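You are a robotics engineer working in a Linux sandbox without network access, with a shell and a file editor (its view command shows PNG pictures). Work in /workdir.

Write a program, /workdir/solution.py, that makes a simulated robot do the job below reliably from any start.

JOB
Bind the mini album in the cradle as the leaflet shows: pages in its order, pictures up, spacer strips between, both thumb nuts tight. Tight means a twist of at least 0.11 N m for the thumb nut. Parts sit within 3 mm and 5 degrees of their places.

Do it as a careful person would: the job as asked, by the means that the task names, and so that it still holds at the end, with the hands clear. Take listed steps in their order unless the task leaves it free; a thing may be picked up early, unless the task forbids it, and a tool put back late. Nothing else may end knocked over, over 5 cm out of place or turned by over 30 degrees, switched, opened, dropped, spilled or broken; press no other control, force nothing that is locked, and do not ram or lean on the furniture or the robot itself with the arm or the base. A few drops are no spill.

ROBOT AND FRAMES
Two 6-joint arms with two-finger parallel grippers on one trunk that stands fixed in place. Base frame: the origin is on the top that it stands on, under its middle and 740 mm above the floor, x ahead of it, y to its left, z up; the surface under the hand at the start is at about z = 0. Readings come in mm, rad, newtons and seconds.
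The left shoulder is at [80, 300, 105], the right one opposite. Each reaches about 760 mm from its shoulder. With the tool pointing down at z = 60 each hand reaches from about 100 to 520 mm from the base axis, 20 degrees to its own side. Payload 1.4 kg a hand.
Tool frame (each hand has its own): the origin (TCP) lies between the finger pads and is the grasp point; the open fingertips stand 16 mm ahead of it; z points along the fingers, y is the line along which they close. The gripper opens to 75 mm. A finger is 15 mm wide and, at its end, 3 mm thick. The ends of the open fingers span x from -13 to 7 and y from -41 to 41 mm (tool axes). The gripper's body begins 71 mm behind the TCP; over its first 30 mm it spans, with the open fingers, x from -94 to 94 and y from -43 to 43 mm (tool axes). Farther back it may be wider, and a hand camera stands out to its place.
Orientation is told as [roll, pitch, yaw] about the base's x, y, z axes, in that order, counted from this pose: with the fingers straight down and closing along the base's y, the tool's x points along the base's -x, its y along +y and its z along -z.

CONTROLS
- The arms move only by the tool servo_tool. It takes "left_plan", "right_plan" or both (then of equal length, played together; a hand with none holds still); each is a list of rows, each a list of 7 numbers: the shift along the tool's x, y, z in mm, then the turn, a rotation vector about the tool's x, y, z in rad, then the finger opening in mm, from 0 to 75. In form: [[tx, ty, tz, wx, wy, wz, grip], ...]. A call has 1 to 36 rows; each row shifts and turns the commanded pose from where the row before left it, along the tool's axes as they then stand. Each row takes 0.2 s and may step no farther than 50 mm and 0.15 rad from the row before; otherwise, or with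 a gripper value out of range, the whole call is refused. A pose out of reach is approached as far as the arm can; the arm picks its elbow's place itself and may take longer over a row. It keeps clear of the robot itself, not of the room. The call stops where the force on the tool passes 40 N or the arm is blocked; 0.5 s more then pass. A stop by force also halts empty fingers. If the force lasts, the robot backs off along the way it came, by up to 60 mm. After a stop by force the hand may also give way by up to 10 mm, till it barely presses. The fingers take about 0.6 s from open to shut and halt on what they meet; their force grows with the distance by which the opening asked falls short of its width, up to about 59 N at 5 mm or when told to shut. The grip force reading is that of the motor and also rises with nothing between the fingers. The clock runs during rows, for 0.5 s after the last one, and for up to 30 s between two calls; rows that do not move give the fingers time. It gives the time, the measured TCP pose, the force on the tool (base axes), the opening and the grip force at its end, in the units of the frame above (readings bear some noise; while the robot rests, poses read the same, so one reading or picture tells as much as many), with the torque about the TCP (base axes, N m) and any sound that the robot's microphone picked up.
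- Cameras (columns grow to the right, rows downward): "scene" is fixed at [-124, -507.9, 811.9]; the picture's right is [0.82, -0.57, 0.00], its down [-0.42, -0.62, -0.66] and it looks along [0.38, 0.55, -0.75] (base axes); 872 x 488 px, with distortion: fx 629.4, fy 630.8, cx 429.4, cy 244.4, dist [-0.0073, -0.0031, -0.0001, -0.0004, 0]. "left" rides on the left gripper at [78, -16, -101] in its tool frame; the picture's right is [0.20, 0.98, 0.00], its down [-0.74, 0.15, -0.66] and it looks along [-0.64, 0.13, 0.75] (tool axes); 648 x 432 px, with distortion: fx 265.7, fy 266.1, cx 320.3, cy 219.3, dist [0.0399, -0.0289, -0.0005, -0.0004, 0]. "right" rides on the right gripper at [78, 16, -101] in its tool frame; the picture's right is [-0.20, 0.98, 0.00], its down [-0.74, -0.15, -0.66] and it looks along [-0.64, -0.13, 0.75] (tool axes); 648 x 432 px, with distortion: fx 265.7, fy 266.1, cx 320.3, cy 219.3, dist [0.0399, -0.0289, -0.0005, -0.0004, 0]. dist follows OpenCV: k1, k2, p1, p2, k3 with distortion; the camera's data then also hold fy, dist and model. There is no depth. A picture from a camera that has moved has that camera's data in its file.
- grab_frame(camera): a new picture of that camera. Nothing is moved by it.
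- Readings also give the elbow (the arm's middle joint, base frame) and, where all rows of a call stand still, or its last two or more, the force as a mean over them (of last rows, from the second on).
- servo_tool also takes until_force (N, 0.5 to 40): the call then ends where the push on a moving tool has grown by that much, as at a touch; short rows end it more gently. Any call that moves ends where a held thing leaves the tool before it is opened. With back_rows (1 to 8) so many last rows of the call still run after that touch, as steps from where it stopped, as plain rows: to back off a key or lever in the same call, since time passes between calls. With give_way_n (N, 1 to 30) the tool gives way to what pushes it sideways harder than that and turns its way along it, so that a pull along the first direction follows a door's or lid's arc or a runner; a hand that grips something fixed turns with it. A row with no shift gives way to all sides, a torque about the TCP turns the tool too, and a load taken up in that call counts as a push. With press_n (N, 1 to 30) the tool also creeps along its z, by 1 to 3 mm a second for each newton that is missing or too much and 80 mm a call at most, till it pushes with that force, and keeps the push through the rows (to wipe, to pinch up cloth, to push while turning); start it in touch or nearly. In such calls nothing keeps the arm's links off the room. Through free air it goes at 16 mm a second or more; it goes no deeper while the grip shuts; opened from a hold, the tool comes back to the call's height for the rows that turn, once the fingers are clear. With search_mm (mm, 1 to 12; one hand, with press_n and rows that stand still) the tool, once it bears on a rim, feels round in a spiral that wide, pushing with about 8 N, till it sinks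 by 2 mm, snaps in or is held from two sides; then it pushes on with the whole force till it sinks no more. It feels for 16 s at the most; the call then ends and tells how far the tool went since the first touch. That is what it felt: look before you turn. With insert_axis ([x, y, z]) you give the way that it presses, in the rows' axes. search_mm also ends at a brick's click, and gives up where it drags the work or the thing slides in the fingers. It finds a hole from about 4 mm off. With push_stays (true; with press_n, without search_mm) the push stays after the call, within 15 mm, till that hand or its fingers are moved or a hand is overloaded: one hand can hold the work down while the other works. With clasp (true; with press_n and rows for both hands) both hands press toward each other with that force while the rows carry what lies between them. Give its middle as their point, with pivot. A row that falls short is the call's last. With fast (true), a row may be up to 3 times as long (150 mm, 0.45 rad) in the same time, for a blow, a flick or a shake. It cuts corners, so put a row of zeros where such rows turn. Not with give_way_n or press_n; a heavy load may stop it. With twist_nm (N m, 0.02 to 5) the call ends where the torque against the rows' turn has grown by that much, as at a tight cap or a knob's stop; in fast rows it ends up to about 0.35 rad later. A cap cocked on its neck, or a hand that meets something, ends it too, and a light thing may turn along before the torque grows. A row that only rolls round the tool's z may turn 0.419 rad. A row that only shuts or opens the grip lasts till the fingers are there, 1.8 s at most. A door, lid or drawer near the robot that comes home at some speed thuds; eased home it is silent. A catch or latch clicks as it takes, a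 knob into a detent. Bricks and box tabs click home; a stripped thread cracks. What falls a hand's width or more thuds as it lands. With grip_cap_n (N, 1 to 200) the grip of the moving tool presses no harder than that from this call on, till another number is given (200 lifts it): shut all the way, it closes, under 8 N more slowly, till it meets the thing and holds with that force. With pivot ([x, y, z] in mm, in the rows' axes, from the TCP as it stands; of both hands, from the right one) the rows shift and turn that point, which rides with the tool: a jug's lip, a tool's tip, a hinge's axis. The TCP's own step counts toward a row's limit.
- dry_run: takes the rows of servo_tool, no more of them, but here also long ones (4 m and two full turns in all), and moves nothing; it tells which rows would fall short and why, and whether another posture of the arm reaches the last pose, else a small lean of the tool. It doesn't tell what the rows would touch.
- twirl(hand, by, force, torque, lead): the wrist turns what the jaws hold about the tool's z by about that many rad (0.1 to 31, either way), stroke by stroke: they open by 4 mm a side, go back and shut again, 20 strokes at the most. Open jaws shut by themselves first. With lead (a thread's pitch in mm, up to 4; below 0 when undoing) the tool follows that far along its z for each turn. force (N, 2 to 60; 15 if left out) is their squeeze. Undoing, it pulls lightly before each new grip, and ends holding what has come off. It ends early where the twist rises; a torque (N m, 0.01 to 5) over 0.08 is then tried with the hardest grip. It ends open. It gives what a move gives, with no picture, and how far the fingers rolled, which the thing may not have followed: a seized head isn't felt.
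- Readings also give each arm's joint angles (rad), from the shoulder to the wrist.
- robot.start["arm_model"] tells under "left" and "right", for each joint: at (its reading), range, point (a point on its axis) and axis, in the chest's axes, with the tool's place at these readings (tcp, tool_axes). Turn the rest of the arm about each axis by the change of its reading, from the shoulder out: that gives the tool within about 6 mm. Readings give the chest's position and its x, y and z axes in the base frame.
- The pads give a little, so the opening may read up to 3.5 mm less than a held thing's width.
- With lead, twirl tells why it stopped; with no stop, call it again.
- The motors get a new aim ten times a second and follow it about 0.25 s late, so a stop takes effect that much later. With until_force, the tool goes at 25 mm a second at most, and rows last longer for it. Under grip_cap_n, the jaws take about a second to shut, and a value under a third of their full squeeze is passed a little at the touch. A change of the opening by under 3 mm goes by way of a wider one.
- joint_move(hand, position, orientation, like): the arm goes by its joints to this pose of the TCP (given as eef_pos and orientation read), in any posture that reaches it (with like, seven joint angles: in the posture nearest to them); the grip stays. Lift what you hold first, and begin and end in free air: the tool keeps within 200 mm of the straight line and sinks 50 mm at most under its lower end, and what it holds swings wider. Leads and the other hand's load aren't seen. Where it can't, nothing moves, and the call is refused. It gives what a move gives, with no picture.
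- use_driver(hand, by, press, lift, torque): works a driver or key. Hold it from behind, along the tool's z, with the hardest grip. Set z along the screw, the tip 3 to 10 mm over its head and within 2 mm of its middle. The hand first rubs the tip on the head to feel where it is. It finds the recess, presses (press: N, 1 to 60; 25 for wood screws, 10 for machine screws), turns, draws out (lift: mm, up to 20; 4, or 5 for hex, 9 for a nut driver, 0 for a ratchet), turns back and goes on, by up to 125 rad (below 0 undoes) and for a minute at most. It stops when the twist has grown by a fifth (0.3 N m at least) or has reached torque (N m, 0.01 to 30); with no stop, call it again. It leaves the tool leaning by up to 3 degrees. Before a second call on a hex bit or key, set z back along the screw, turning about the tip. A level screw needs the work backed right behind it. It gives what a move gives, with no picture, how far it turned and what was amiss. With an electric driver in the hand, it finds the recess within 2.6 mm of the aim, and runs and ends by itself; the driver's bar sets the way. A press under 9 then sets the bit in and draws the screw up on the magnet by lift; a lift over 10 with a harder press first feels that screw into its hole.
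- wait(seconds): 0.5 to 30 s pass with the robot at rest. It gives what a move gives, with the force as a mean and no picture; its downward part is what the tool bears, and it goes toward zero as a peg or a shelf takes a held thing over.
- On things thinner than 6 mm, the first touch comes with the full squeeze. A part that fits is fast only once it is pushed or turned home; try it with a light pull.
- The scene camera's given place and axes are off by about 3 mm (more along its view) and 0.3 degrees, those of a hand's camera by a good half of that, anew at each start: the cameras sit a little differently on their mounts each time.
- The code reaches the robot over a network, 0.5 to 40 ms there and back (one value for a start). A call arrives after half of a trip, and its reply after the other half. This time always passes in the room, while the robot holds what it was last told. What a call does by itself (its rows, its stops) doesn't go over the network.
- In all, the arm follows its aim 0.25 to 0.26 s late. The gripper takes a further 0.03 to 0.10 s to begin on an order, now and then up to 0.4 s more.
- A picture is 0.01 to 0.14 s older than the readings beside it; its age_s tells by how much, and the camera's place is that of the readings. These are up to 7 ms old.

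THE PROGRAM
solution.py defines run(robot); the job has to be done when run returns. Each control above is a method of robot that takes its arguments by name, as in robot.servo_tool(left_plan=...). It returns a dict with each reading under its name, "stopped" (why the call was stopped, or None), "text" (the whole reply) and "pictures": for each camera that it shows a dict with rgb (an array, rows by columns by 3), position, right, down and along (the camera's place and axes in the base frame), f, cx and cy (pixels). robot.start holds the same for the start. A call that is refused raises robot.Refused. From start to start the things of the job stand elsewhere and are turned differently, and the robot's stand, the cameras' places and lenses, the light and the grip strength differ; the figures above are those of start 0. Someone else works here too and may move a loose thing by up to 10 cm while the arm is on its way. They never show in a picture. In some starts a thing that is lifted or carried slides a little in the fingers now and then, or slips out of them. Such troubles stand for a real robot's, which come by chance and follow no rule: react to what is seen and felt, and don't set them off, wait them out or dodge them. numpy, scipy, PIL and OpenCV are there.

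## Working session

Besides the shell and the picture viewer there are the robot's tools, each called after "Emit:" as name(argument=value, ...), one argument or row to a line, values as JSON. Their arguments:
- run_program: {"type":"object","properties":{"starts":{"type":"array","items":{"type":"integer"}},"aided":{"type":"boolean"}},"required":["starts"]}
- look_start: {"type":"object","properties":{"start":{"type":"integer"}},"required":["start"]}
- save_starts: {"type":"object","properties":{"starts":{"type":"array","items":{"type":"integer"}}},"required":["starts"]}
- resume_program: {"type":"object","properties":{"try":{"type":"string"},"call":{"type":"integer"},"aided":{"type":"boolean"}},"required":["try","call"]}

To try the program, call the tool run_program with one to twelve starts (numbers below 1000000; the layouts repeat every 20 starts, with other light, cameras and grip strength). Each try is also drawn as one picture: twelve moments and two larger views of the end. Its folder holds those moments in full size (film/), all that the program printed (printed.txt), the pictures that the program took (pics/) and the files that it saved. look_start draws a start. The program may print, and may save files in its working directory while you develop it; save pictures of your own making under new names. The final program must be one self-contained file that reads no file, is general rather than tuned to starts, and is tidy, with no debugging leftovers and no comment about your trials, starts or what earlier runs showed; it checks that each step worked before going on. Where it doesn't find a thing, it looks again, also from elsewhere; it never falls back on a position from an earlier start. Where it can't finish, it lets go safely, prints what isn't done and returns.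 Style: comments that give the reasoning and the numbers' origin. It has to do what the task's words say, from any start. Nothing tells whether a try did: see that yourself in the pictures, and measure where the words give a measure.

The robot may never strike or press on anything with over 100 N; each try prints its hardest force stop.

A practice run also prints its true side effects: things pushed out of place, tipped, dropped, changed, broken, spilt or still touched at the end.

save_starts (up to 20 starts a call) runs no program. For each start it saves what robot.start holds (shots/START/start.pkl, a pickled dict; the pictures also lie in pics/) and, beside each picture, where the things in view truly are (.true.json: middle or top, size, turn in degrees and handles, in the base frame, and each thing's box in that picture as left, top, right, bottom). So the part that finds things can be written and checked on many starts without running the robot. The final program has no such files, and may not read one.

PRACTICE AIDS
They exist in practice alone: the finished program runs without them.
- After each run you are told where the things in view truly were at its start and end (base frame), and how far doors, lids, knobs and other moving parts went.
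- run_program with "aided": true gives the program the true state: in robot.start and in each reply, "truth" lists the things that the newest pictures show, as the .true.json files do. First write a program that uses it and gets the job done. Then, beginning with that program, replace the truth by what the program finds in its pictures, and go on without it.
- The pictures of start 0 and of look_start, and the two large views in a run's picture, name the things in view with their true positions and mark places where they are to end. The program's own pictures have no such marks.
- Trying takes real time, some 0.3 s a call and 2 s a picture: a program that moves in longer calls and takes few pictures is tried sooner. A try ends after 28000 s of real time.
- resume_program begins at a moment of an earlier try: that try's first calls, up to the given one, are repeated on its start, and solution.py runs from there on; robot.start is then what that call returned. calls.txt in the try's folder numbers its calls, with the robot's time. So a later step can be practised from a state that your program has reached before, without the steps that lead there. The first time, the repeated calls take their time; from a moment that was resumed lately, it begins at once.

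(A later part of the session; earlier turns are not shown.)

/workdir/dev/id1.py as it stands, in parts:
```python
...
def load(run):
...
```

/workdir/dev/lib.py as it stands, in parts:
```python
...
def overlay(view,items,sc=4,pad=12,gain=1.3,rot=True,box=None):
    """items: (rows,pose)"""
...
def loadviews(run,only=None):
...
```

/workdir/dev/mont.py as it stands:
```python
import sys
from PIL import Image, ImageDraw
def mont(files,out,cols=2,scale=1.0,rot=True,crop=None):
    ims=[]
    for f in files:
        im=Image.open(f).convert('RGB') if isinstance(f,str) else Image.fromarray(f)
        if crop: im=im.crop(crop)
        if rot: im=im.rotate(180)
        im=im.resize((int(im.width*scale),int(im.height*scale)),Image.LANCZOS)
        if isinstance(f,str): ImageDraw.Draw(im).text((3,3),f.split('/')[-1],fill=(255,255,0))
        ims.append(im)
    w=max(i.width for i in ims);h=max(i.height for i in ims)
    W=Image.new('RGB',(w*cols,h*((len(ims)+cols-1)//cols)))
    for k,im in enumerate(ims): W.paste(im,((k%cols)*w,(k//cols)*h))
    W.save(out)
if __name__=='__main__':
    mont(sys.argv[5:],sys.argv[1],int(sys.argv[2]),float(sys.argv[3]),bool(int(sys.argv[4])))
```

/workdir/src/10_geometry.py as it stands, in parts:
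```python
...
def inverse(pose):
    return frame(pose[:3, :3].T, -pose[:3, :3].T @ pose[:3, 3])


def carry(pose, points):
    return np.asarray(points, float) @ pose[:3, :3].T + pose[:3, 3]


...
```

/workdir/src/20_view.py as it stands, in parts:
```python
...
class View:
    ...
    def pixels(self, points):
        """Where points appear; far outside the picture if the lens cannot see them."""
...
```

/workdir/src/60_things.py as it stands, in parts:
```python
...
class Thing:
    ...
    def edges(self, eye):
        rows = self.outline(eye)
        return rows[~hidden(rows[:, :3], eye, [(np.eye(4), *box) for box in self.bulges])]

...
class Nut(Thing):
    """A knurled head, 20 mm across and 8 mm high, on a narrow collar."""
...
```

```bash
cd /workdir; cat src/50_arm.py
```

```text
# ---------------------------------------------------------------------------
# The arms
# ---------------------------------------------------------------------------

WIDE_OPEN = 75.0
AT_LIMIT = 0.06   # rad that a joint should keep from its end, to leave room for corrections
TOUCH = 8.0       # N; the joints' friction alone makes the vertical force read up to 4 N
FINGERTIP = 16.0  # the fingertips stand this far ahead of the TCP

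# The fingers' outlines as the hand's camera sees them, measured in pictures: which finger (-1 on
# the camera's side), both ends (tool axes, y outward from the finger's inner face), outward direction.
FINGER_LINES = [(-1, (7.1, 2.7, 11.5), (7.4, 6.9, -13.0), (0, 1, 0)),
                (-1, (7.8, 9.6, -20.5), (7.8, 22.3, -51.0), (0, 1, 0)),
                (1, (8.0, 1.5, 11.5), (8.0, 6.0, -14.0), (0, 1, 0)),
                (1, (8.1, 8.7, -20.5), (8.2, 18.8, -45.0), (0, 1, 0)),
                (-1, (-9.4, -0.4, 9.5), (-52.9, 2.3, -38.5), (-1, 0, 0)),
                (1, (-9.4, -0.4, 9.5), (-52.9, 2.3, -38.5), (-1, 0, 0)),
                (1, (-2.0, 0.0, 15.1), (3.0, 0.0, 15.1), (0, 0, 1))]
FINGER_HULLS = [[(8, 0, 15), (8, 2.5, 15), (-6, 0, 15), (8, 9.5, -20), (8, 0, -20), (-36, 0, -20)],
                [(8, 9.5, -20), (8, 0, -20), (-36, 0, -20), (8, 27, -56), (10, 27, -70), (-75, 0, -62)]]


class Chain:
    """An arm's joints and links, as robot.start tells them."""

    TURNING = [0, 1, 3, 4, 5, 6]  # the third of the seven joints is fixed

    def __init__(self, start, name):
        model = start["arm_model"][name]
        chest = frame(nearest_rotation(np.array(start["chest axes"]).T), start["chest position"])
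        self.at = np.array(model["at"])[self.TURNING]
        self.low, self.high = (np.array(model["range"])[self.TURNING] + (0.02, -0.02)).T
        self.low[2] = 0.45  # with the elbow straighter than this, the arm is hard to steer
        self.points = carry(chest, model["point"])[self.TURNING]
        self.axes = unit(np.array(model["axis"])[self.TURNING] @ chest[:3, :3].T)
        self.tool = chest @ frame(nearest_rotation(np.array(model["tool_axes"]).T), model["tcp"])

    def pose(self, joints):
        """The tool's pose, and how it changes with each joint (6 x 6)."""
        pose, axes, points = np.eye(4), [], []
        for axis, point, angle in zip(self.axes, self.points, joints - self.at):
            axes.append(pose[:3, :3] @ axis)
            points.append(carry(pose, point))
            rotation = turn(axis * angle)
            pose = pose @ frame(rotation, point - rotation @ point)
        pose = pose @ self.tool
        return pose, np.c_[np.cross(axes, pose[:3, 3] - points), axes].T


class TrueChain:
    """Where the tool truly is at given joint readings, learnt from the pictures of the mat.

    The unknowns: each joint's zero (6), the arm's foot's shift (3) and turn (3), and the sag of
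    shoulder and elbow (2). Their usual values and spreads come from calibrating against the grid.
    """

    USUAL = np.r_[np.radians([0, 0.45, 0.3, 0, 0, 0]), 0, 0, 0, np.radians([0, -1.1, 0, 0.3, 0.3])]
    SPREAD = np.r_[np.radians([1, 1, 1, 5, 2, 3]), 20, 12, 6, np.radians([0.5, 0.6, 1, 0.3, 0.3])]
    SCATTER = np.array([0.6, 0.6, 0.6, 0.004, 0.004, 0.004])  # backlash that no model explains

    def __init__(self, chain):
        self.chain = chain
        self.errors = self.USUAL.copy()
        self.covariance = np.diag(self.SPREAD ** 2)
        self.rest = np.zeros(6)  # what the model left unexplained in the newest picture

    def model(self, joints):
        """The pose, and how it changes with the joints and with the unknowns."""
        levers = -self.chain.pose(joints)[1][2, 1:3] / 300
        joints = joints + self.errors[:6] + np.r_[0, self.errors[12:] * levers, 0, 0, 0]
        pose, by_joint = self.chain.pose(joints)
        foot, rotation = self.chain.points[0], turn(self.errors[9:12])
        by_foot = np.eye(6)
        by_foot[:3, 3:] = np.cross(np.eye(3), pose[:3, 3] - foot).T
        pose = frame(rotation, foot - rotation @ foot + self.errors[6:9]) @ pose
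        return pose, by_joint, np.c_[by_joint, by_foot, by_joint[:, 1:3] * levers]

    def pose(self, joints):
        return moved(self.model(joints)[0], self.rest)

    def doubt(self, joints):
        """By how many mm the predicted place may be off."""
        slope = self.model(joints)[2][:3]
        return 1 + np.sqrt(np.trace(slope @ self.covariance @ slope.T))

    def learn(self, sightings):
        """Fit the unknowns to pairs of joint readings and true poses, the newest last."""
        for _ in range(2 if len(sightings) > 8 else 4):
            normal_matrix = np.diag(1 / self.SPREAD ** 2)
            gradient = (self.USUAL - self.errors) / self.SPREAD ** 2
            for joints, seen in sightings:
                pose, _, slope = self.model(joints)
                slope = slope / self.SCATTER[:, None]
                normal_matrix += slope.T @ slope
                gradient += slope.T @ (difference(pose, seen) / self.SCATTER)
            self.covariance = np.linalg.inv(normal_matrix)
            self.errors = self.errors + self.covariance @ gradient
        self.rest = difference(self.model(joints)[0], seen)

    def solve(self, goal, joints):
        """The readings near the given ones that put the tool there; at a joint's limit the turn gives way."""
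        weight = np.array([1, 1, 1, 40, 40, 10])
        for _ in range(25):
            pose, slope, _ = self.model(joints)
            error = difference(moved(pose, self.rest), goal) * weight
            # The rows below the slope damp the step, which a nearly straight elbow would blow up.
            low, high = np.maximum(self.chain.low - joints, -0.25), np.minimum(self.chain.high - joints, 0.25)
            step = lsq_linear(np.vstack([slope * weight[:, None], 4 * np.eye(6)]), np.r_[error, np.zeros(6)],
                              (low, high), method="bvls").x
            joints = joints + step
            if np.abs(step).max() < 2e-4:
                break
        return joints

    def posture(self, goal, joints):
        """Like solve(), for a goal that may lie far off: first aim the shoulder and the wrist's roll."""
        joints, foot = joints.copy(), self.chain.points[0]
        now, then = (np.arctan2(*(pose[:3, 3] - foot)[1::-1]) for pose in (self.pose(joints), goal))
        joints[0] += wrap(then - now) * np.sign(self.chain.axes[0, 2])
        pose, slope, _ = self.model(joints)
        roll = yaw_of(inverse(pose) @ goal) * np.sign(slope[3:, 5] @ pose[:3, 2])
        joints[5] = wrap(joints[5] + roll)
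        return self.solve(goal, np.clip(joints, self.chain.low, self.chain.high))


class Arm:
    """One arm with its gripper and camera. All poses are true ones, not those that it reads."""

    def __init__(self, robot, name):
        self.robot, self.name = robot, name
        self.side = 1 if name == "left" else -1
        self.chain = Chain(robot.start, name)
        self.true = TrueChain(self.chain)
        self.reading = robot.start
        self.command = self.read_pose()  # the rows of servo_tool go on from the last commanded pose
        self.grip = WIDE_OPEN
        self.mat = None
        self.told_mount = inverse(self.command) @ View(robot.start["pictures"][name]).told
        self.mount = self.told_mount
        self.finger_views, self.sightings = [], []
        self.load = self.in_hand = None  # what it holds, and that thing's pose in the tool's frame
        self.load_share = 1.0            # how well the load's edges fitted in the last picture
        self.taken_from = None           # where the load lay

    def read(self, what):
        return np.array(self.reading[f"{self.name}_{what}"], float)

    def read_pose(self):
        rotation = Rotation.from_euler("xyz", self.read("orientation")).as_matrix()
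        return frame(rotation, self.read("eef_pos")) @ FINGERS_DOWN

    @property
    def joints(self):
        """The angles read in steps of 0.1 degrees, or 0.7 mm at the tool; the tool's pose reads finer."""
        joints = self.read("joint angles")[Chain.TURNING]
        pose, slope = self.chain.pose(joints)
        return joints + np.linalg.solve(slope, difference(pose, self.read_pose())).clip(-0.01, 0.01)

    @property
    def pose(self):
        return self.true.pose(self.joints)

    @property
    def opening(self):
        return float(self.read("opening"))

    @property
    def presses(self):
        """Whether something holds the tool up."""
        return self.read("contact_force")[2] > TOUCH

    def spans(self, thing):
        """Whether the shut fingers stand as far apart as the thing is wide; the pads give by up to 3.5 mm."""
        return thing.width - 4.5 < self.opening < thing.width + 1.5

    def bearing(self, pose):
        """The direction in which a place lies from the arm's foot."""
        return np.arctan2(*(pose[:3, 3] - self.chain.points[0])[1::-1])

    def distance(self, pose):
        return np.linalg.norm((pose[:3, 3] - self.chain.points[0])[:2])

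    def nearest(self, goal):
        """The pose that the tool would reach when sent to the goal."""
        return self.true.pose(self.true.posture(goal, self.joints))

    def strain(self, goal):
        """0 for a pose well within reach, AT_LIMIT where a joint is at its end, then plus the rad that it misses by.

        A nearly straight elbow counts as well, for small moves then turn the joints far.
        """
        joints = self.true.posture(goal, self.joints)
        error = difference(goal, self.true.pose(joints))
        margin = np.minimum(joints - self.chain.low, self.chain.high - joints).min()
        return (np.linalg.norm(error[3:]) + np.linalg.norm(error[:3]) / 100
                + max(0, AT_LIMIT - margin) + 0.15 * max(0, 0.9 - joints[2]))

    def meets_itself(self, *goals):
        """Close to the arm's foot, the gripper's wide body may meet it."""
        poses = [self.command, *self.route(goals, 40)[::-3][::-1]]
        rows = [[*(difference(a, b).reshape(2, 3) @ a[:3, :3]).ravel(), self.grip] for a, b in zip(poses, poses[1:])]
        return "robot's body" in self.robot.dry_run(**{self.name + "_plan": np.array(rows).tolist()})["text"]

    # -- moving --

    def route(self, goals, pace):
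        """Poses as the arm reads them, pace mm apart, that lead along straight lines through the goals."""
        path, joints = [], self.joints
        for goal in goals:
            end = self.true.posture(goal, joints)
            a, b = self.true.pose(joints)[:3, 3], self.true.pose(end)[:3, 3]
            swing = np.linalg.norm(self.true.model(joints)[1][3:] @ (end - joints))
            count = int(np.ceil(max(np.linalg.norm(b - a) / pace, swing / 0.11, 1)))
            for part in np.arange(1, count + 1) / count:
                between = np.clip(joints + part * (end - joints), self.chain.low, self.chain.high)
                between = self.true.solve(frame(self.true.pose(between)[:3, :3], a + part * (b - a)), between)
                path.append(self.chain.pose(between)[0])
            joints = end
        return path

    def go(self, *goals, pace=35.0, fine=False, **options):
        """Move through the goals, pace mm a row. Tells whether nothing stopped it.

        Friction holds the joints a little off their command. A fine move keeps that lag, so that
        a small step is commanded as just that step.
        """
        path = self.route(goals, pace)
        lag = difference(self.chain.pose(self.joints)[0], self.command)
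        shares = np.ones(len(path)) if fine else np.linspace(1, 0, len(path) + 1)[1:]
        done = self.play([moved(pose, lag * share) for pose, share in zip(path, shares)], **options)
        if done and not fine:
            # Part of the lag is lasting (sag, or a command that the robot has set back).
            self.command = moved(self.command, 0.3 * difference(self.command, self.read_pose()))
        return done

    def play(self, poses, **options):
        """Send poses, as the arm reads them, in rows of 50 mm and 0.15 rad at most (fast ones 0.45 rad)."""
        rows, most_turn = [], 0.44 if options.get("fast") else 0.145
        for pose in poses:
            change = difference(self.command, pose)
            count = int(max(np.linalg.norm(change[:3]) / 48, np.linalg.norm(change[3:]) / most_turn)) + 1
            for left in range(count, 0, -1):
                change = difference(self.command, pose).reshape(2, 3) @ self.command[:3, :3] / left
                step, swing = change[0].round(1), change[1].round(4)  # the robot rounds them so
                rows.append([*step, *swing, self.grip])
                self.command = self.command @ frame(turn(swing), step)
        for first in range(0, len(rows), 36):
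            plan = np.array(rows[first:first + 36]).tolist()
            self.reading = self.robot.servo_tool(**{self.name + "_plan": plan}, **options)
            if self.reading["stopped"]:
                break
        astray = difference(self.command, self.read_pose())
        if self.reading["stopped"] or np.linalg.norm(astray[:3]) > 8 or np.linalg.norm(astray[3:]) > 0.06:
            self.command = self.read_pose()  # as the robot does after a stop, or a row that fell short
        return not self.reading["stopped"] and np.linalg.norm(astray[:3]) < 20

    def swivel(self, start, axis, angle, pace, **options):
        """From the pose `start`, turn about the vertical through a point, pace rad a row.

        The TCP lies beside the last joint's axis, so the whole arm takes part, and its errors would
        lead a plain roll some millimetres astray.
        """
        path, joints = [], self.joints
        for part in np.linspace(0, angle, int(abs(angle) / pace) + 2)[1:]:
            joints = self.true.solve(level(*axis, part) @ shift(*-axis) @ start, joints)
            path.append(self.chain.pose(joints)[0])
        self.play(path, **options)

    def set_grip(self, opening, **options):
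        self.grip = float(np.clip(opening, 0, WIDE_OPEN))
        self.play([self.command], **options)

    # -- seeing --

    def finger_frames(self, opening):
        """For each finger, how to take points from its table into the tool's frame."""
        sides = {finger: finger * self.side for finger in (-1, 1)}
        return {finger: frame(np.diag([1, y, 1]), (0, y * opening / 2, 0)) for finger, y in sides.items()}

    def calibrate_mount(self, view):
        """The camera sits up to 5 mm off its told place; the open fingers in its pictures show where."""
        view = copy(view)
        view.pose = self.told_mount
        self.finger_views.append(view)
        frames = self.finger_frames(WIDE_OPEN)
        rows = np.vstack([segment(*carry(frames[finger], (a, b)), frames[finger][:3, :3] @ out, 1)
                          for finger, a, b, out in FINGER_LINES])
        result = fit(lambda eye: rows, self.finger_views, np.eye(4), (2, 1.2, 2, 0.002, 0.002, 0.002),
                     reaches=(10, 7, 5, 3, 2, 2))
        self.mount = inverse(result.pose) @ self.told_mount

    def free_pixels(self, view):
        """The mask of what the gripper leaves in view."""
        reach = max(45, self.opening / 2 + 27)
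        hulls = [carry(place, hull) for place in self.finger_frames(self.opening).values() for hull in FINGER_HULLS]
        hulls.append([(x, y * reach, z) for x, z in ((10, -60), (-75, -60), (10, -90), (-75, -110)) for y in (-1, 1)])
        free = np.ones(view.rgb.shape[:2], np.uint8)
        for hull in hulls:
            local = carry(inverse(self.mount), hull)
            uv = local[:, :2] / local[:, 2:] * view.focal + view.centre
            cv2.fillConvexPoly(free, cv2.convexHull(np.round(uv).astype(np.int32)), 0)
        return cv2.erode(free, np.ones((7, 7), np.uint8))

    def mask_in(self, scene):
        """Mark what the arm hides from the scene camera; its links are up to 120 mm thick, its gripper 190."""
        pose = self.read_pose()
        corners = np.array([self.chain.points[0] * (1, 1, 0), self.chain.points[1], self.read("elbow"),
                            carry(pose, (0, 0, -210)), carry(pose, (0, 0, -70))])
        for a, b, radius in zip(corners, corners[1:], (60, 60, 60, 95)):
            for point in np.linspace(a, b, 10):
                size = radius * scene.focal[0] / np.linalg.norm(point - scene.eye)
                cv2.circle(scene.free, scene.pixels(point).astype(int).tolist(), int(size), 0, -1)

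    def look(self):
        """A new picture. If view.sure, the grid in it has told where the camera and the tool are."""
        view = View(self.robot.grab_frame(camera=self.name)["pictures"][self.name])
        if self.opening > WIDE_OPEN - 0.5 and len(self.finger_views) < 5:
            self.calibrate_mount(view)
        view.free = self.free_pixels(view)
        # Before anything is learnt, the place that the tool reads is the best guess.
        expected = self.pose if self.sightings else self.read_pose()
        doubt = self.true.doubt(self.joints) if self.sightings else 12.0

        def guess(rotation):
            axes = expected[:3, :3] if rotation is None else rotation @ self.mount[:3, :3].T
            return frame(axes, expected[:3, 3]) @ self.mount

        camera = locate_camera(view, self.mat, guess, doubt)
        view.sure = camera is not None
        view.pose = camera if view.sure else guess(None)
        if view.sure:
            # Of several sightings in one posture only the newest counts.
            self.sightings = [old for old in self.sightings[-40:] if np.abs(old[0] - self.joints).max() > 0.15]
            self.sightings.append((self.joints, camera))
            self.true.learn([(joints, seen @ inverse(self.mount)) for joints, seen in self.sightings])
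        return view
```

```bash
cd /workdir; cat dev/lib.py dev/hooks.py dev/run0.py dev/t5.py dev/t11.py dev/twist1.py; cat build.py; cat /tmp/ed.py
```

```text
import glob,pickle,sys
for _f in sorted(glob.glob('/workdir/src/[0-9]*.py')): exec(compile(open(_f).read(),_f,'exec'))
from mont import mont
np.set_printoptions(precision=2,suppress=True,linewidth=200)
def calviews(s):
    am,log=pickle.load(open(f'/workdir/runs/004_start{s}/log.pkl','rb')); _,loc=pickle.load(open(f'/workdir/dev/loc{s}.pkl','rb'))
    out={}
    for k,h,tag,r,p0,R0,p,R,i in loc:
        if tag in('small','rot'): continue
        c=View(log[k][2]['pictures'][h]); c.pose=frame(R,p); c.r=r; c.h=h; c.tag=tag; out[k]=c
    return out
def overlay(view,items,sc=4,pad=12,gain=1.3,rot=True,box=None):
    """items: (rows,pose)"""
    uvs=[view.pixels(carry(T,r[:,:3])) for r,T in items]
    a=np.vstack(uvs); a=a[np.all((a>0)&(a<view.size),1)]
    lo=np.maximum(a.min(0)-pad,0).astype(int); hi=np.minimum(a.max(0)+pad,view.size).astype(int)
    if box: lo,hi=np.array(box[:2]),np.array(box[2:])
    im=cv2.resize(np.clip(view.rgb[lo[1]:hi[1],lo[0]:hi[0]]*gain,0,255).astype(np.uint8),None,fx=sc,fy=sc,interpolation=cv2.INTER_CUBIC)
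    for k,uv in enumerate(uvs):
        for p in uv[view.shows(uv)]: cv2.circle(im,tuple(np.round(((p-lo+.5)*sc-.5)*16).astype(int)),14,[(0,255,0),(255,0,255),(0,255,255)][k%3],-1,cv2.LINE_AA,4)
    return im[::-1,::-1].copy() if rot else im
def loadviews(run,only=None):
    import os
    L=sum((pickle.load(open(f,'rb')) for f in sorted(glob.glob(f'/workdir/runs/{run}/views*.pkl'))),[]); out=[]
    for k,d in enumerate(L):
        if only is not None and k not in only: out.append(None); continue
        v=View.__new__(View); v.rgb=cv2.imdecode(d['rgb'],1).astype(np.float32); v.soft=cv2.GaussianBlur(v.rgb,(0,0),.6); v.size=np.array(v.rgb.shape[1::-1])
        v.focal,v.centre,v.dist=d['lens']; v.free=np.unpackbits(d['free']).reshape(v.rgb.shape[:2]); v.index=k
        for a in d:
            if a not in('rgb','lens','free'): setattr(v,a,d[a])
        out.append(v)
    return out
def u8(a,g=1): return (np.asarray(a)*g).clip(0,255).astype(np.uint8)
import pickle, time, sys, traceback, io, os
np.set_printoptions(precision=2, suppress=True, linewidth=200)
LOG = []
class Counting:
    def __init__(self, robot, n=0):
        self.robot, self.n, self.start, self.Refused, self.truth = robot, n, robot.start, robot.Refused, None
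        self.clock = 0
    def __getattr__(self, name):
        f = getattr(self.robot, name)
        def call(**k):
            self.n += 1
            r = f(**k)
            if 'truth' in r: self.truth = r['truth']
            if 'clock' in r: self.clock = r['clock']
            if r.get('stopped'): note('STOP', name, r['stopped'])
            m = [l for l in r.get('text', '').split('\n') if 'sound' in l.lower() or 'heard' in l.lower()]
            if m or name == 'twirl': note('TEXT', name, m if name != 'twirl' else r['text'][:400])
            return r
        return call
ROBOT = None
_look = Arm.look
def _logged_look(self, *a, **k):
    view = _look(self, *a, **k)
    f = sys._getframe(1)
    view.index = len(LOG)
    LOG.append(dict(h=self.name, rgb=cv2.imencode('.png', view.rgb.astype(np.uint8))[1], lens=(view.focal, view.centre, view.dist), pose=view.pose, told=view.told,
                    free=np.packbits(view.free), sure=view.sure, mat_colour=view.mat_colour, mount=self.mount, opening=self.opening, tool=self.pose, mat=self.mat,
                    where=f.f_code.co_name + '<' + f.f_back.f_code.co_name, clock=self.reading['clock'], truth=ROBOT.truth, call=ROBOT.n,
                    in_hand=self.in_hand, load=self.load and self.load.name, joints=self.joints))
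    return view
Arm.look = _logged_look
def save_log():
    for k in range(0, len(LOG), 70): pickle.dump(LOG[k:k + 70], open('views%02d.pkl' % (k // 70), 'wb'))
NOTES = open('notes.txt', 'w')
def note(*a):
    def f(x):
        if isinstance(x, np.ndarray) and x.shape == (6,) and a[0] not in ('guide',): x = x * [1, 1, 1, 57.3, 57.3, 57.3]
        return '%.2f' % x if isinstance(x, float) else ' '.join(str(x).split())
    print('#%d c%d %.0fs' % (len(LOG) - 1, ROBOT.n, ROBOT.clock), *map(f, a), file=NOTES, flush=True)
class _P(pickle.Pickler):
    def persistent_id(self, obj):
        if isinstance(obj, type) and globals().get(obj.__name__) is obj and obj.__module__ == __name__: return obj.__name__
        if isinstance(obj, Counting): return '@robot'
class _U(pickle.Unpickler):
    def persistent_load(self, pid):
        return ROBOT if pid == '@robot' else None if pid == '@none' else globals()[pid]
def save_state(job, tag=''):
    readings = [a.reading for a in job.arms]
    for a in job.arms: a.reading = {k: v for k, v in a.reading.items() if k != 'pictures'}; a.finger_views = a.finger_views if len(a.finger_views) < 5 else [None] * 5
    _P(open('state_%d.pkl' % ROBOT.n, 'wb')).dump(job)
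    note('STATE', ROBOT.n, tag)
def load_state(run, call):
    return _U(open(f'/workdir/runs/{run}/state_{call}.pkl', 'rb')).load()
def true_of(thing):
    t = ROBOT.truth or []
    t = t['things'] if isinstance(t, dict) else t
    key = thing.name if 'cover' in thing.name else thing.name.split()[-1]
    t = [x for x in t if x['name'].endswith(key)]
    if not t or thing.pose is None: return None
    x = min(t, key=lambda x: np.linalg.norm(np.array(x['centre']) - thing.pose[:3, 3] - (0, 0, thing.height / 2)))
    return x['centre'], x['yaw'], x['tilt'], x['foot_top_z']
_persist = Job.persist
def _logged_persist(self, step, part):
    save_state(self, part.name)
    _persist(self, step, part)
    note('TRUE', true_of(part), part.pose[:3, 3])
Job.persist = _logged_persist
_see_nut = Job.see_nut
def _logged_nut(self, arm, nut):
    _see_nut(self, arm, nut)
    if ROBOT.truth: note('true', true_of(nut))
Job.see_nut = _logged_nut
_run = run
_init = Job.__init__
def _keep(self, robot):
    global JOB
    _init(self, robot); JOB = self
Job.__init__ = _keep
def run(robot):
    global ROBOT
    ROBOT = Counting(robot)
    try:
        _run(ROBOT)
    except Exception:
        print(traceback.format_exc()[-600:])
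    save_state(JOB, 'end')
    save_log()
from lib import *
import pickle
exec(open('/workdir/dev/hooks.py').read().split("ROBOT = None")[0])
class _U(pickle.Unpickler):
    def persistent_load(self, pid): return None if pid in('@robot','@none') else globals()[pid]
def state(run,c): return _U(open(f'/workdir/runs/{run}/state_{c}.pkl','rb')).load()
if __name__=='__main__':
    run='032_start20'; job=state(run,313); V=loadviews(run,{135,139,140,142})
    A=job.album; top=A.parts[-1]; print(A.pose, job.mat)
    ims=[]
    for k in (135,139,140,142):
        v=V[k]; print(k,v.eye,v.tool[:3,3]); 
        if k==139: print([ (t['name'],t['centre'],t['yaw'],t['tilt'],t['foot_top_z']) for t in v.truth if 'cover' in t['name'] or 'cradle' in t['name'] or 'nut' in t['name']])
        nut=job.nuts[0]; pn=A.pose@shift(35,19,41); pt=A.place_of(top,32.6)
        items=[(top.edges(carry(inverse(pt),v.eye)),pt),(A.marks(carry(inverse(A.pose),v.eye),35),A.pose),(nut.edges(carry(inverse(pn),v.eye)),pn)]
        im=overlay(v,items,sc=3); ims.append(im); print(im.shape)
    h=max(i.shape[0] for i in ims); w=max(i.shape[1] for i in ims)
    ims=[np.pad(i,((0,h-i.shape[0]),(0,w-i.shape[1]),(0,0))) for i in ims]
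    cv2.imwrite('/workdir/pics/t5.png',np.vstack([np.hstack(ims[:2]),np.hstack(ims[2:])])[...,::-1])
from lib import *
import re
def idx(run,pat,k=0):
    return [int(l.split()[0][1:]) for l in open(f'/workdir/runs/{run}/notes.txt') if re.search(pat,l)][k]
if __name__=='__main__':
    ims=[]
    for run,ks in (('039_start43',(-1,-2)),('039_start138',(-1,-2)),('039_start11',(-1,-2))):
        for k in ks:
            i=idx(run,'TROUBLE',k); v=loadviews(run,{i})[i]; ims.append(u8(v.rgb,1.2)); print(run,i,v.where)
    mont(ims,'/workdir/pics/t11.png',2,1.0)
# after the job: at what moment does each nut turn on?
_bind = Job.bind
def _bind_and_measure(job):
    _bind(job)
    note('DONE')
    for nut in job.nuts:
        arm = job.working
        arm.grip, nut.views = nut.width + 14, ()
        job.travel(arm, job.at_nut(arm, nut, 0, 20)); job.see_nut(arm, nut)
        job.travel(arm, job.at_nut(arm, nut, STROKE, 20))
        job.grip_nut(arm, nut)
        arm.set_grip(0, grip_cap_n=200)
        start = frame(arm.pose[:3, :3], np.r_[nut.pose[:2, 3], arm.pose[2, 3]]); out = []; y0 = true_of(nut)[1]
        for k in range(7):
            arm.swivel(level(*nut.pose[:3, 3], -0.05 * k) @ shift(*-nut.pose[:3, 3]) @ start, nut.pose[:3, 3], -0.05, 0.06)
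            r = ROBOT.wait(seconds=1.0); m = r[arm.name + '_moment'][2]
            ROBOT.grab_frame(camera=arm.name)
            out.append('%.2f/%d' % (m, wrap(y0 - true_of(nut)[1], 360)))
        print('twist/turn', *out)
        job.let_go(arm, nut.width + 8)
Job.bind = _bind_and_measure
import glob,sys,re
files=sorted(glob.glob('/workdir/src/[0-9]*.py'))+['/workdir/dev/'+a for a in sys.argv[1:]]
text='\n\n\n'.join(open(f).read().strip('\n') for f in files)+'\n'
if len(sys.argv)==1:
    text=text.replace('def note(*a):\n    pass\n\n\n','')
    text=re.sub(r'(?m)^ *note\(.*\n','',text)
    assert 'note(' not in text
open('/workdir/solution.py','w').write(text)
compile(text,'solution.py','exec'); print('built',len(text.split('\n')),'lines')
def edit(p,pairs):
    s=open(p).read()
    for a,b in pairs:
        assert s.count(a)==1,(a,s.count(a)); s=s.replace(a,b)
    open(p,'w').write(s)
```

```bash
cd /workdir; grep -n "" runs/042_start55/notes.txt | sed -n '/PLAN thumb nut/,$p' | awk 'NR>0' | grep -n "PLAN thumb nut" ; tail -60 runs/042_start55/notes.txt | cut -c1-220
```

```text
1:349:#169 c393 444s PLAN thumb nut left 0.01 [-1. 0. 0.]
118:466:#220 c527 622s PLAN thumb nut left 0.01 [-1. 0. 0.]
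156:504:#258 c617 744s PLAN thumb nut left 0.01 [-1. 0. 0.]
179:527:#289 c693 860s PLAN thumb nut left 0.01 [-1. 0. 0.]
#228 c543 638s guide 0.86 [50.87] False
#229 c545 640s held thumb nut True 0.45 29 [ 0. 0.01 -0.12 0. 0. 0. ] 18.60 [ 4.6 -3.4 11.3]
#229 c545 640s guide 0.58 [50.96] True
#230 c547 642s held thumb nut True 0.41 29 [ 0. 0.03 -0.06 0. -0. 0. ] 18.60 [-0.3 1.5 10.4]
#230 c547 642s guide 0.57 [50.98] True
#231 c549 644s held thumb nut True 0.43 28 [-0. -0.02 -0.79 -0. 0. -0. ] 18.60 [ 3.4 -1.6 14.5]
#231 c549 644s guide 0.43 [51.2] True
#232 c551 645s held thumb nut True 0.44 27 [-0. -0.01 -1.76 -0. 0. -0. ] 18.60 [ 2.5 1.4 14.5]
#232 c551 645s guide 0.15 [51.47] True
#233 c553 647s held thumb nut True 0.63 27 [-0. 0.05 -2.29 0. 0. 0. ] 18.60 [ 1.8 -0.6 13.8]
#233 c553 647s guide 0.19 [51.84] True
#233 c553 647s TROUBLE the thumb nut caught on its way down
#239 c568 669s cradle 0.37 366 [ 1.88 4.01 0.07 -0. 0.02 0.61]
#239 c568 669s found []
#240 c570 677s held thumb nut True 0.52 27 [ 0. 0.02 2.46 0. -0. -0. ] 18.50 [ 0.1 0.7 -1.1]
#240 c570 677s album True 0.34 140 [ 0.88 2.84 -0.01 -0.05 -0.01 0.02]
#240 c570 677s TROUBLE the album is no longer where it was
#240 c573 682s STOP servo_tool stopped in row 4 (left hand): the force on the tool passed its limit at 42 N (the readings are from after the stop); the commanded pose is now the measured one
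#246 c590 707s cradle 0.35 317 [-0.05 1.23 -0.05 -0. 0.01 -0.4 ]
#246 c590 707s left on album thumb nut 0.40 132 [ 0.16 0.37 -1.58 -0.35 0.28 -0. ]
#246 c590 707s found [('thumb nut', None)]
#258 c616 744s cradle 0.33 415 [ 3.93 -5.09 0.04 -0. 0. 0.12]
#258 c616 744s found [('thumb nut', None)]
#258 c616 744s fallen thumb nut [352.63 46.72 51.53] 0.46
#258 c617 744s PLAN thumb nut left 0.01 [-1. 0. 0.]
#259 c619 753s lying thumb nut True 0.82 66 [ 0.47 -0.41 0.01 0. 0. -0. ]
#260 c621 755s lying thumb nut True 0.83 66 [-0.35 0.35 -0. 0. 0. -0. ]
#260 c621 755s grasp error [ 0.36 -0.99 -5.29] [ 2.2 -3.1 2.3]
#261 c623 756s lying thumb nut True 0.83 58 [-0.04 0.06 0. 0. 0. -0. ]
#261 c623 756s grasp error [-0.79 -0.27 0.4 ] [ 2. -1.7 0.8]
#261 c624 758s shut 19.30 26.9
#262 c625 758s held thumb nut True 0.87 30 [ 0.89 0.6 0.01 -0. 0. -0. ] 19.30 [ 1.8 -2.6 2.2]
#263 c627 760s held thumb nut True 0.79 28 [-0. -0.01 0.3 -0. -0. 0. ] 18.60 [-2.8 1.7 -3.2]
#264 c629 764s held thumb nut True 0.82 28 [ 0. -0.02 0.02 -0. -0. 0. ] 18.60 [ 3.1 -3.6 0.4]
#264 c629 764s album True 0.27 146 [ 0.39 -0.12 -0.01 -0.01 0.01 1.04]
#264 c629 764s TROUBLE the album is no longer where it was
#270 c644 785s cradle 0.37 365 [ 3.36 -3.3 0.03 -0.01 -0.02 0.79]
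#270 c644 785s found []
#271 c646 792s held thumb nut True 0.71 28 [ 0. -0.02 -0.01 -0. -0. 0. ] 18.60 [ 5.6 -4. 0. ]
#271 c646 792s album True 0.26 141 [0.17 0.68 0.02 0.06 0.01 0.83]
#271 c646 792s TROUBLE the album is no longer where it was
#277 c666 824s cradle 0.36 354 [ 3.79 -4.17 0.1 -0.02 -0.02 0.52]
#277 c666 824s left on album thumb nut 0.40 132 [ 0.37 -0.01 -2.88 -0.27 0.24 0. ]
#277 c666 824s found [('thumb nut', None)]
#289 c692 860s cradle 0.31 408 [ 2.28 3.87 0.04 -0. 0.01 -0.75]
#289 c692 860s found [('thumb nut', None)]
#289 c692 860s fallen thumb nut [359.17 43.98 51.57] 0.05
#289 c693 860s PLAN thumb nut left 0.01 [-1. 0. 0.]
#290 c695 872s lying thumb nut True 0.82 66 [-0.01 -0.14 0.01 0. 0. -0. ]
#291 c697 874s lying thumb nut True 0.83 66 [ 0.05 0.14 0.02 0. -0. 0. ]
#291 c697 874s grasp error [-1.27 -0.67 -3.45] [ 4.1 -2.8 1.4]
#292 c699 875s lying thumb nut True 0.91 57 [-0.22 0.12 0.02 0. -0. 0. ]
#292 c699 875s grasp error [-0.45 -1.23 0.1 ] [ 6.2 -4.1 0.6]
#292 c700 877s shut 19.30 25.6
#293 c701 877s held thumb nut True 0.83 29 [-0.38 0.14 -0.01 -0. -0. -0. ] 19.30 [-4.3 3.7 0. ]
#294 c703 879s held thumb nut True 0.76 29 [-0. 0.03 1.19 0. 0. 0. ] 18.80 [-3.7 2.3 -4.2]
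#295 c705 881s held thumb nut True 0.76 29 [-0. 0.02 0.15 0. 0. 0. ] 18.80 [ 4.3 -4.1 0.1]
#295 c705 881s album True 0.29 148 [-0.13 0.87 0.01 0.04 0.01 0.44]
#295 c705 881s TROUBLE the album is no longer where it was
#295 c713 893s STATE 713 end
```

```bash
cd /workdir; cat dev/slides.py; ls dev runs | tr '\n' ' '
```

```text
import re,sys,glob,numpy as np
for f in sorted(sum([glob.glob(f'/workdir/runs/{a}*/notes.txt') for a in sys.argv[1:]],[])):
    prev=''
    for l in open(f):
        m=re.search(r'(held|lying) (.*?) (True|False) (\S+) (\d+) \[(.*?)\]',l)
        if m:
            d=np.array(m[6].split(),float)
            if (np.abs(d[:3]).max()>1.3 or np.abs(d[3:]).max()>2.5 or float(m[4])<.62 or m[3]=='False'): print(f.split('/')[-2],l.strip()[:130],'| prev',prev.split()[3] if prev else '')
        if 'left the tool' in l: print(f.split('/')[-2],l.strip()[:130])
        prev=l
dev: base.py cr.py cr2.py cr3.py cr4.py data0.py drop0.py drop1.py fing.py friction0.py geo.py grid.py hooks.py id1.py id2.py id3.py id4.py id5.py ident0.py ident1.py kin0.py lib.py loc0.pkl loc18.pkl mont.py moved.py nut0.py nutdim.py plan_eval.py plot.py resume0.py resume1.py run0.py slides.py survey0.py t1.py t10.py t11.py t2.py t3.py t4.py t5.py t6.py t7.py t8.py t9.py twist0.py twist1.py v.py vis0.py  runs: 002_start0 003_start0 004_start0 004_start18 005_start1 005_start14 006_start1 006_start13 006_start14 006_start19 006_start2 006_start27 007_start0 008_start0 009_start0 009_start4 010_start0 011_start0 012_start2 012_start6 013_start2 014_start2 015_start0 015_start2 015_start4 015_start6 016_start1 016_start13 016_start15 016_start3 016_start5 016_start7 017_start1 018_start1 019_start1 020_start1 021_start1 022_start1 023_start1 024_start20 024_start21 024_start22 024_start23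 024_start24 024_start25 024_start26 024_start28 025_start21 025_start24 026_start22 026_start24 027_start20 027_start21 027_start22 027_start23 027_start24 027_start25 028_start22 029_start22 030_start22 031_start1 032_start20 032_start22 032_start24 032_start29 032_start30 032_start31 032_start32 032_start33 033_start20 033_start22 033_start34 033_start35 033_start36 033_start37 033_start38 033_start39 034_start0 034_start1 034_start13 034_start2 034_start3 034_start4 035_start20 035_start35 035_start37 035_start40 035_start41 035_start42 035_start43 035_start44 039_start10 039_start11 039_start12 039_start138 039_start16 039_start17 039_start43 039_start9 040_start12 041_start12 042_start138 042_start43 042_start45 042_start46 042_start47 042_start49 042_start51 042_start54 042_start55 042_start57 042_start8 042_start9 
```

```bash
cd /workdir; sed -n 462,492p runs/042_start55/notes.txt | cut -c1-220; cat > dev/t12.py <<'E'
from lib import *
run=sys.argv[1]; ks=[int(a) for a in sys.argv[2:]]
V=loadviews(run,set(ks)); ims=[]
nut=Nut()
for k in ks:
    v=V[k]
    P=v.tool@v.in_hand
    uv=v.pixels(carry(P,(0,0,0)))
    box=(int(uv[0]-55),int(uv[1]-55),int(uv[0]+55),int(uv[1]+55))
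    ims.append(overlay(v,[(nut.edges(carry(inverse(P),v.eye)),P)],sc=4,box=box))
    t=[x for x in (v.truth or []) if 'nut' in x['name']]
    print(k,v.where,v.opening,P[:3,3],v.in_hand[:3,3],[(x['centre'],x['tilt'],x['foot_top_z']) for x in t])
mont(ims,'/workdir/pics/t12.png',3,1.0)
E
cd dev; python t12.py 042_start55 224 225 226 227 228 233
```

```text
#220 c526 622s nut True 1 0.86 66 [35.59 18.62 35.67] [34.56 18.4 79.94]
#220 c526 622s true ([204.0, 25.0, 74.0], 65.0, 0, [68.0, 80.0])
#220 c526 622s TRUE ([204.0, 25.0, 74.0], 65.0, 0, [68.0, 80.0]) [202.52 25. 67.62]
#220 c526 622s STATE 526 thumb nut
#220 c527 622s PLAN thumb nut left 0.01 [-1. 0. 0.]
#221 c529 626s lying thumb nut True 0.89 66 [-0.12 0.34 -0.01 -0. -0. -0. ]
#222 c531 628s lying thumb nut True 0.85 66 [-0.01 -0.13 -0. 0. 0. -0. ]
#222 c531 628s grasp error [ 1.27 0.08 -5.39] [-5.2 3.4 0.3]
#223 c533 630s lying thumb nut True 0.84 57 [-0. 0.08 0. 0. -0. -0. ]
#223 c533 630s grasp error [0.35 0.04 1.08] [0.1 0. 3.6]
#223 c534 631s shut 18.70 27.2
#224 c535 631s held thumb nut True 0.83 29 [ 0.14 -0.27 -0. -0. -0. 0. ] 18.70 [-6.1 4.8 1.1]
#225 c537 632s held thumb nut True 0.79 28 [-0. 0.07 -0.02 0. 0. 0. ] 18.60 [ 3.2 -2. -1. ]
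#226 c539 635s held thumb nut True 0.43 28 [ 0. 0.06 0.44 0. -0. 0. ] 18.60 [ 4.9 -4.3 1.5]
#226 c539 635s album True 0.78 150 0.82 65 [-0.52 0.5 -0. -0. -0. -0.51] [-0.2 0.57]
#227 c541 637s held thumb nut True 0.59 29 [ 0. 0.07 -0.06 0. -0. 0. ] 18.60 [-0.3 2. 2.6]
#227 c541 637s guide 1.63 [57.02] False
#228 c543 638s held thumb nut True 0.41 29 [ 0. 0.04 -0.03 0. 0. 0. ] 18.60 [ 3.3 -2. 7.3]
#228 c543 638s guide 0.86 [50.87] False
#229 c545 640s held thumb nut True 0.45 29 [ 0. 0.01 -0.12 0. 0. 0. ] 18.60 [ 4.6 -3.4 11.3]
#229 c545 640s guide 0.58 [50.96] True
#230 c547 642s held thumb nut True 0.41 29 [ 0. 0.03 -0.06 0. -0. 0. ] 18.60 [-0.3 1.5 10.4]
#230 c547 642s guide 0.57 [50.98] True
#231 c549 644s held thumb nut True 0.43 28 [-0. -0.02 -0.79 -0. 0. -0. ] 18.60 [ 3.4 -1.6 14.5]
#231 c549 644s guide 0.43 [51.2] True
#232 c551 645s held thumb nut True 0.44 27 [-0. -0.01 -1.76 -0. 0. -0. ] 18.60 [ 2.5 1.4 14.5]
#232 c551 645s guide 0.15 [51.47] True
#233 c553 647s held thumb nut True 0.63 27 [-0. 0.05 -2.29 0. 0. 0. ] 18.60 [ 1.8 -0.6 13.8]
#233 c553 647s guide 0.19 [51.84] True
#233 c553 647s TROUBLE the thumb nut caught on its way down
#239 c568 669s cradle 0.37 366 [ 1.88 4.01 0.07 -0. 0.02 0.61]
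224 see_held<take 18.7 [358.42  35.02   7.99] [-0.34  0.   16.31] [([204.0, 25.0, 74.0], 0, [68.0, 80.0]), ([360.0, 35.0, 14.0], 0, [8.0, 20.0])]
225 see_held<take 18.6 [359.58  33.65  22.7 ] [-0.2  -0.27 16.31] [([204.0, 25.0, 74.0], 0, [68.0, 80.0]), ([361.0, 34.0, 29.0], 0, [23.0, 35.0])]
226 see_held<set_on 18.6 [263.11  84.58  94.82] [-0.2  -0.21 16.29] [([204.0, 25.0, 74.0], 0, [68.0, 80.0]), ([264.0, 85.0, 91.0], 2, [85.0, 97.0])]
227 see_held<guide_down 18.6 [271.41  41.11  88.92] [-0.2  -0.15 16.74] [([204.0, 25.0, 74.0], 0, [68.0, 80.0]), ([273.0, 41.0, 86.0], 2, [79.0, 92.0])]
228 see_held<guide_down 18.6 [271.47  40.29  82.79] [-0.2  -0.09 16.68] [([204.0, 25.0, 74.0], 0, [68.0, 80.0]), ([273.0, 40.0, 80.0], 0, [74.0, 86.0])]
233 see_held<guide_down 18.6 [270.82  39.58  81.5 ] [-0.2  -0.04 13.92] [([204.0, 25.0, 74.0], 0, [68.0, 80.0]), ([273.0, 39.0, 80.0], 0, [74.0, 86.0])]
```

View /workdir/pics/t12.png

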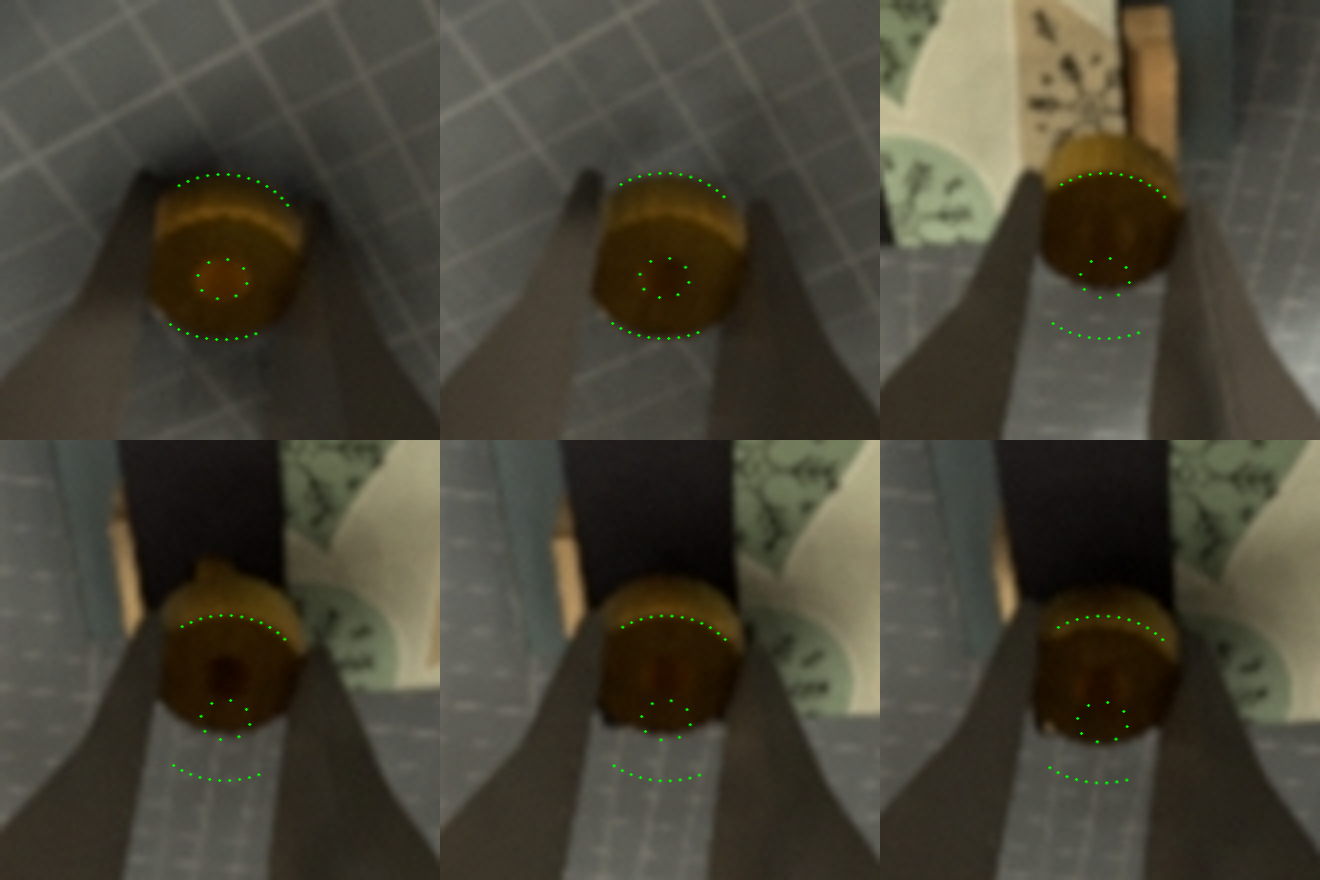

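```bash
cd /workdir/dev; cat > t13.py <<'E'
# collect all views with a held nut (and boards) into one pickle
from lib import *
import os
out=[]
for d in sorted(glob.glob('/workdir/runs/0[34]*')):
    run=d.split('/')[-1]
    if int(run[:3])<32: continue
    L=sum((pickle.load(open(f,'rb')) for f in sorted(glob.glob(d+'/views*.pkl'))),[])
    for k,x in enumerate(L):
        if x['where'].startswith('see_held') and x.get('load')=='thumb nut':
            x=dict(x); x['run']=run; x['index']=k; out.append(x)
pickle.dump(out,open('/tmp/nutviews.pkl','wb')); print(len(out), len({x['run'] for x in out}))
E
time python t13.py; df -h /workdir /tmp | tail -2; du -sh /workdir/runs
```

```text
600 45
/dev/vda        252G   17G   65G  21% /
/dev/vda        252G   17G   65G  21% /
15G	/workdir/runs
real	0m7.001s
user	0m2.057s
sys	0m2.929s
```

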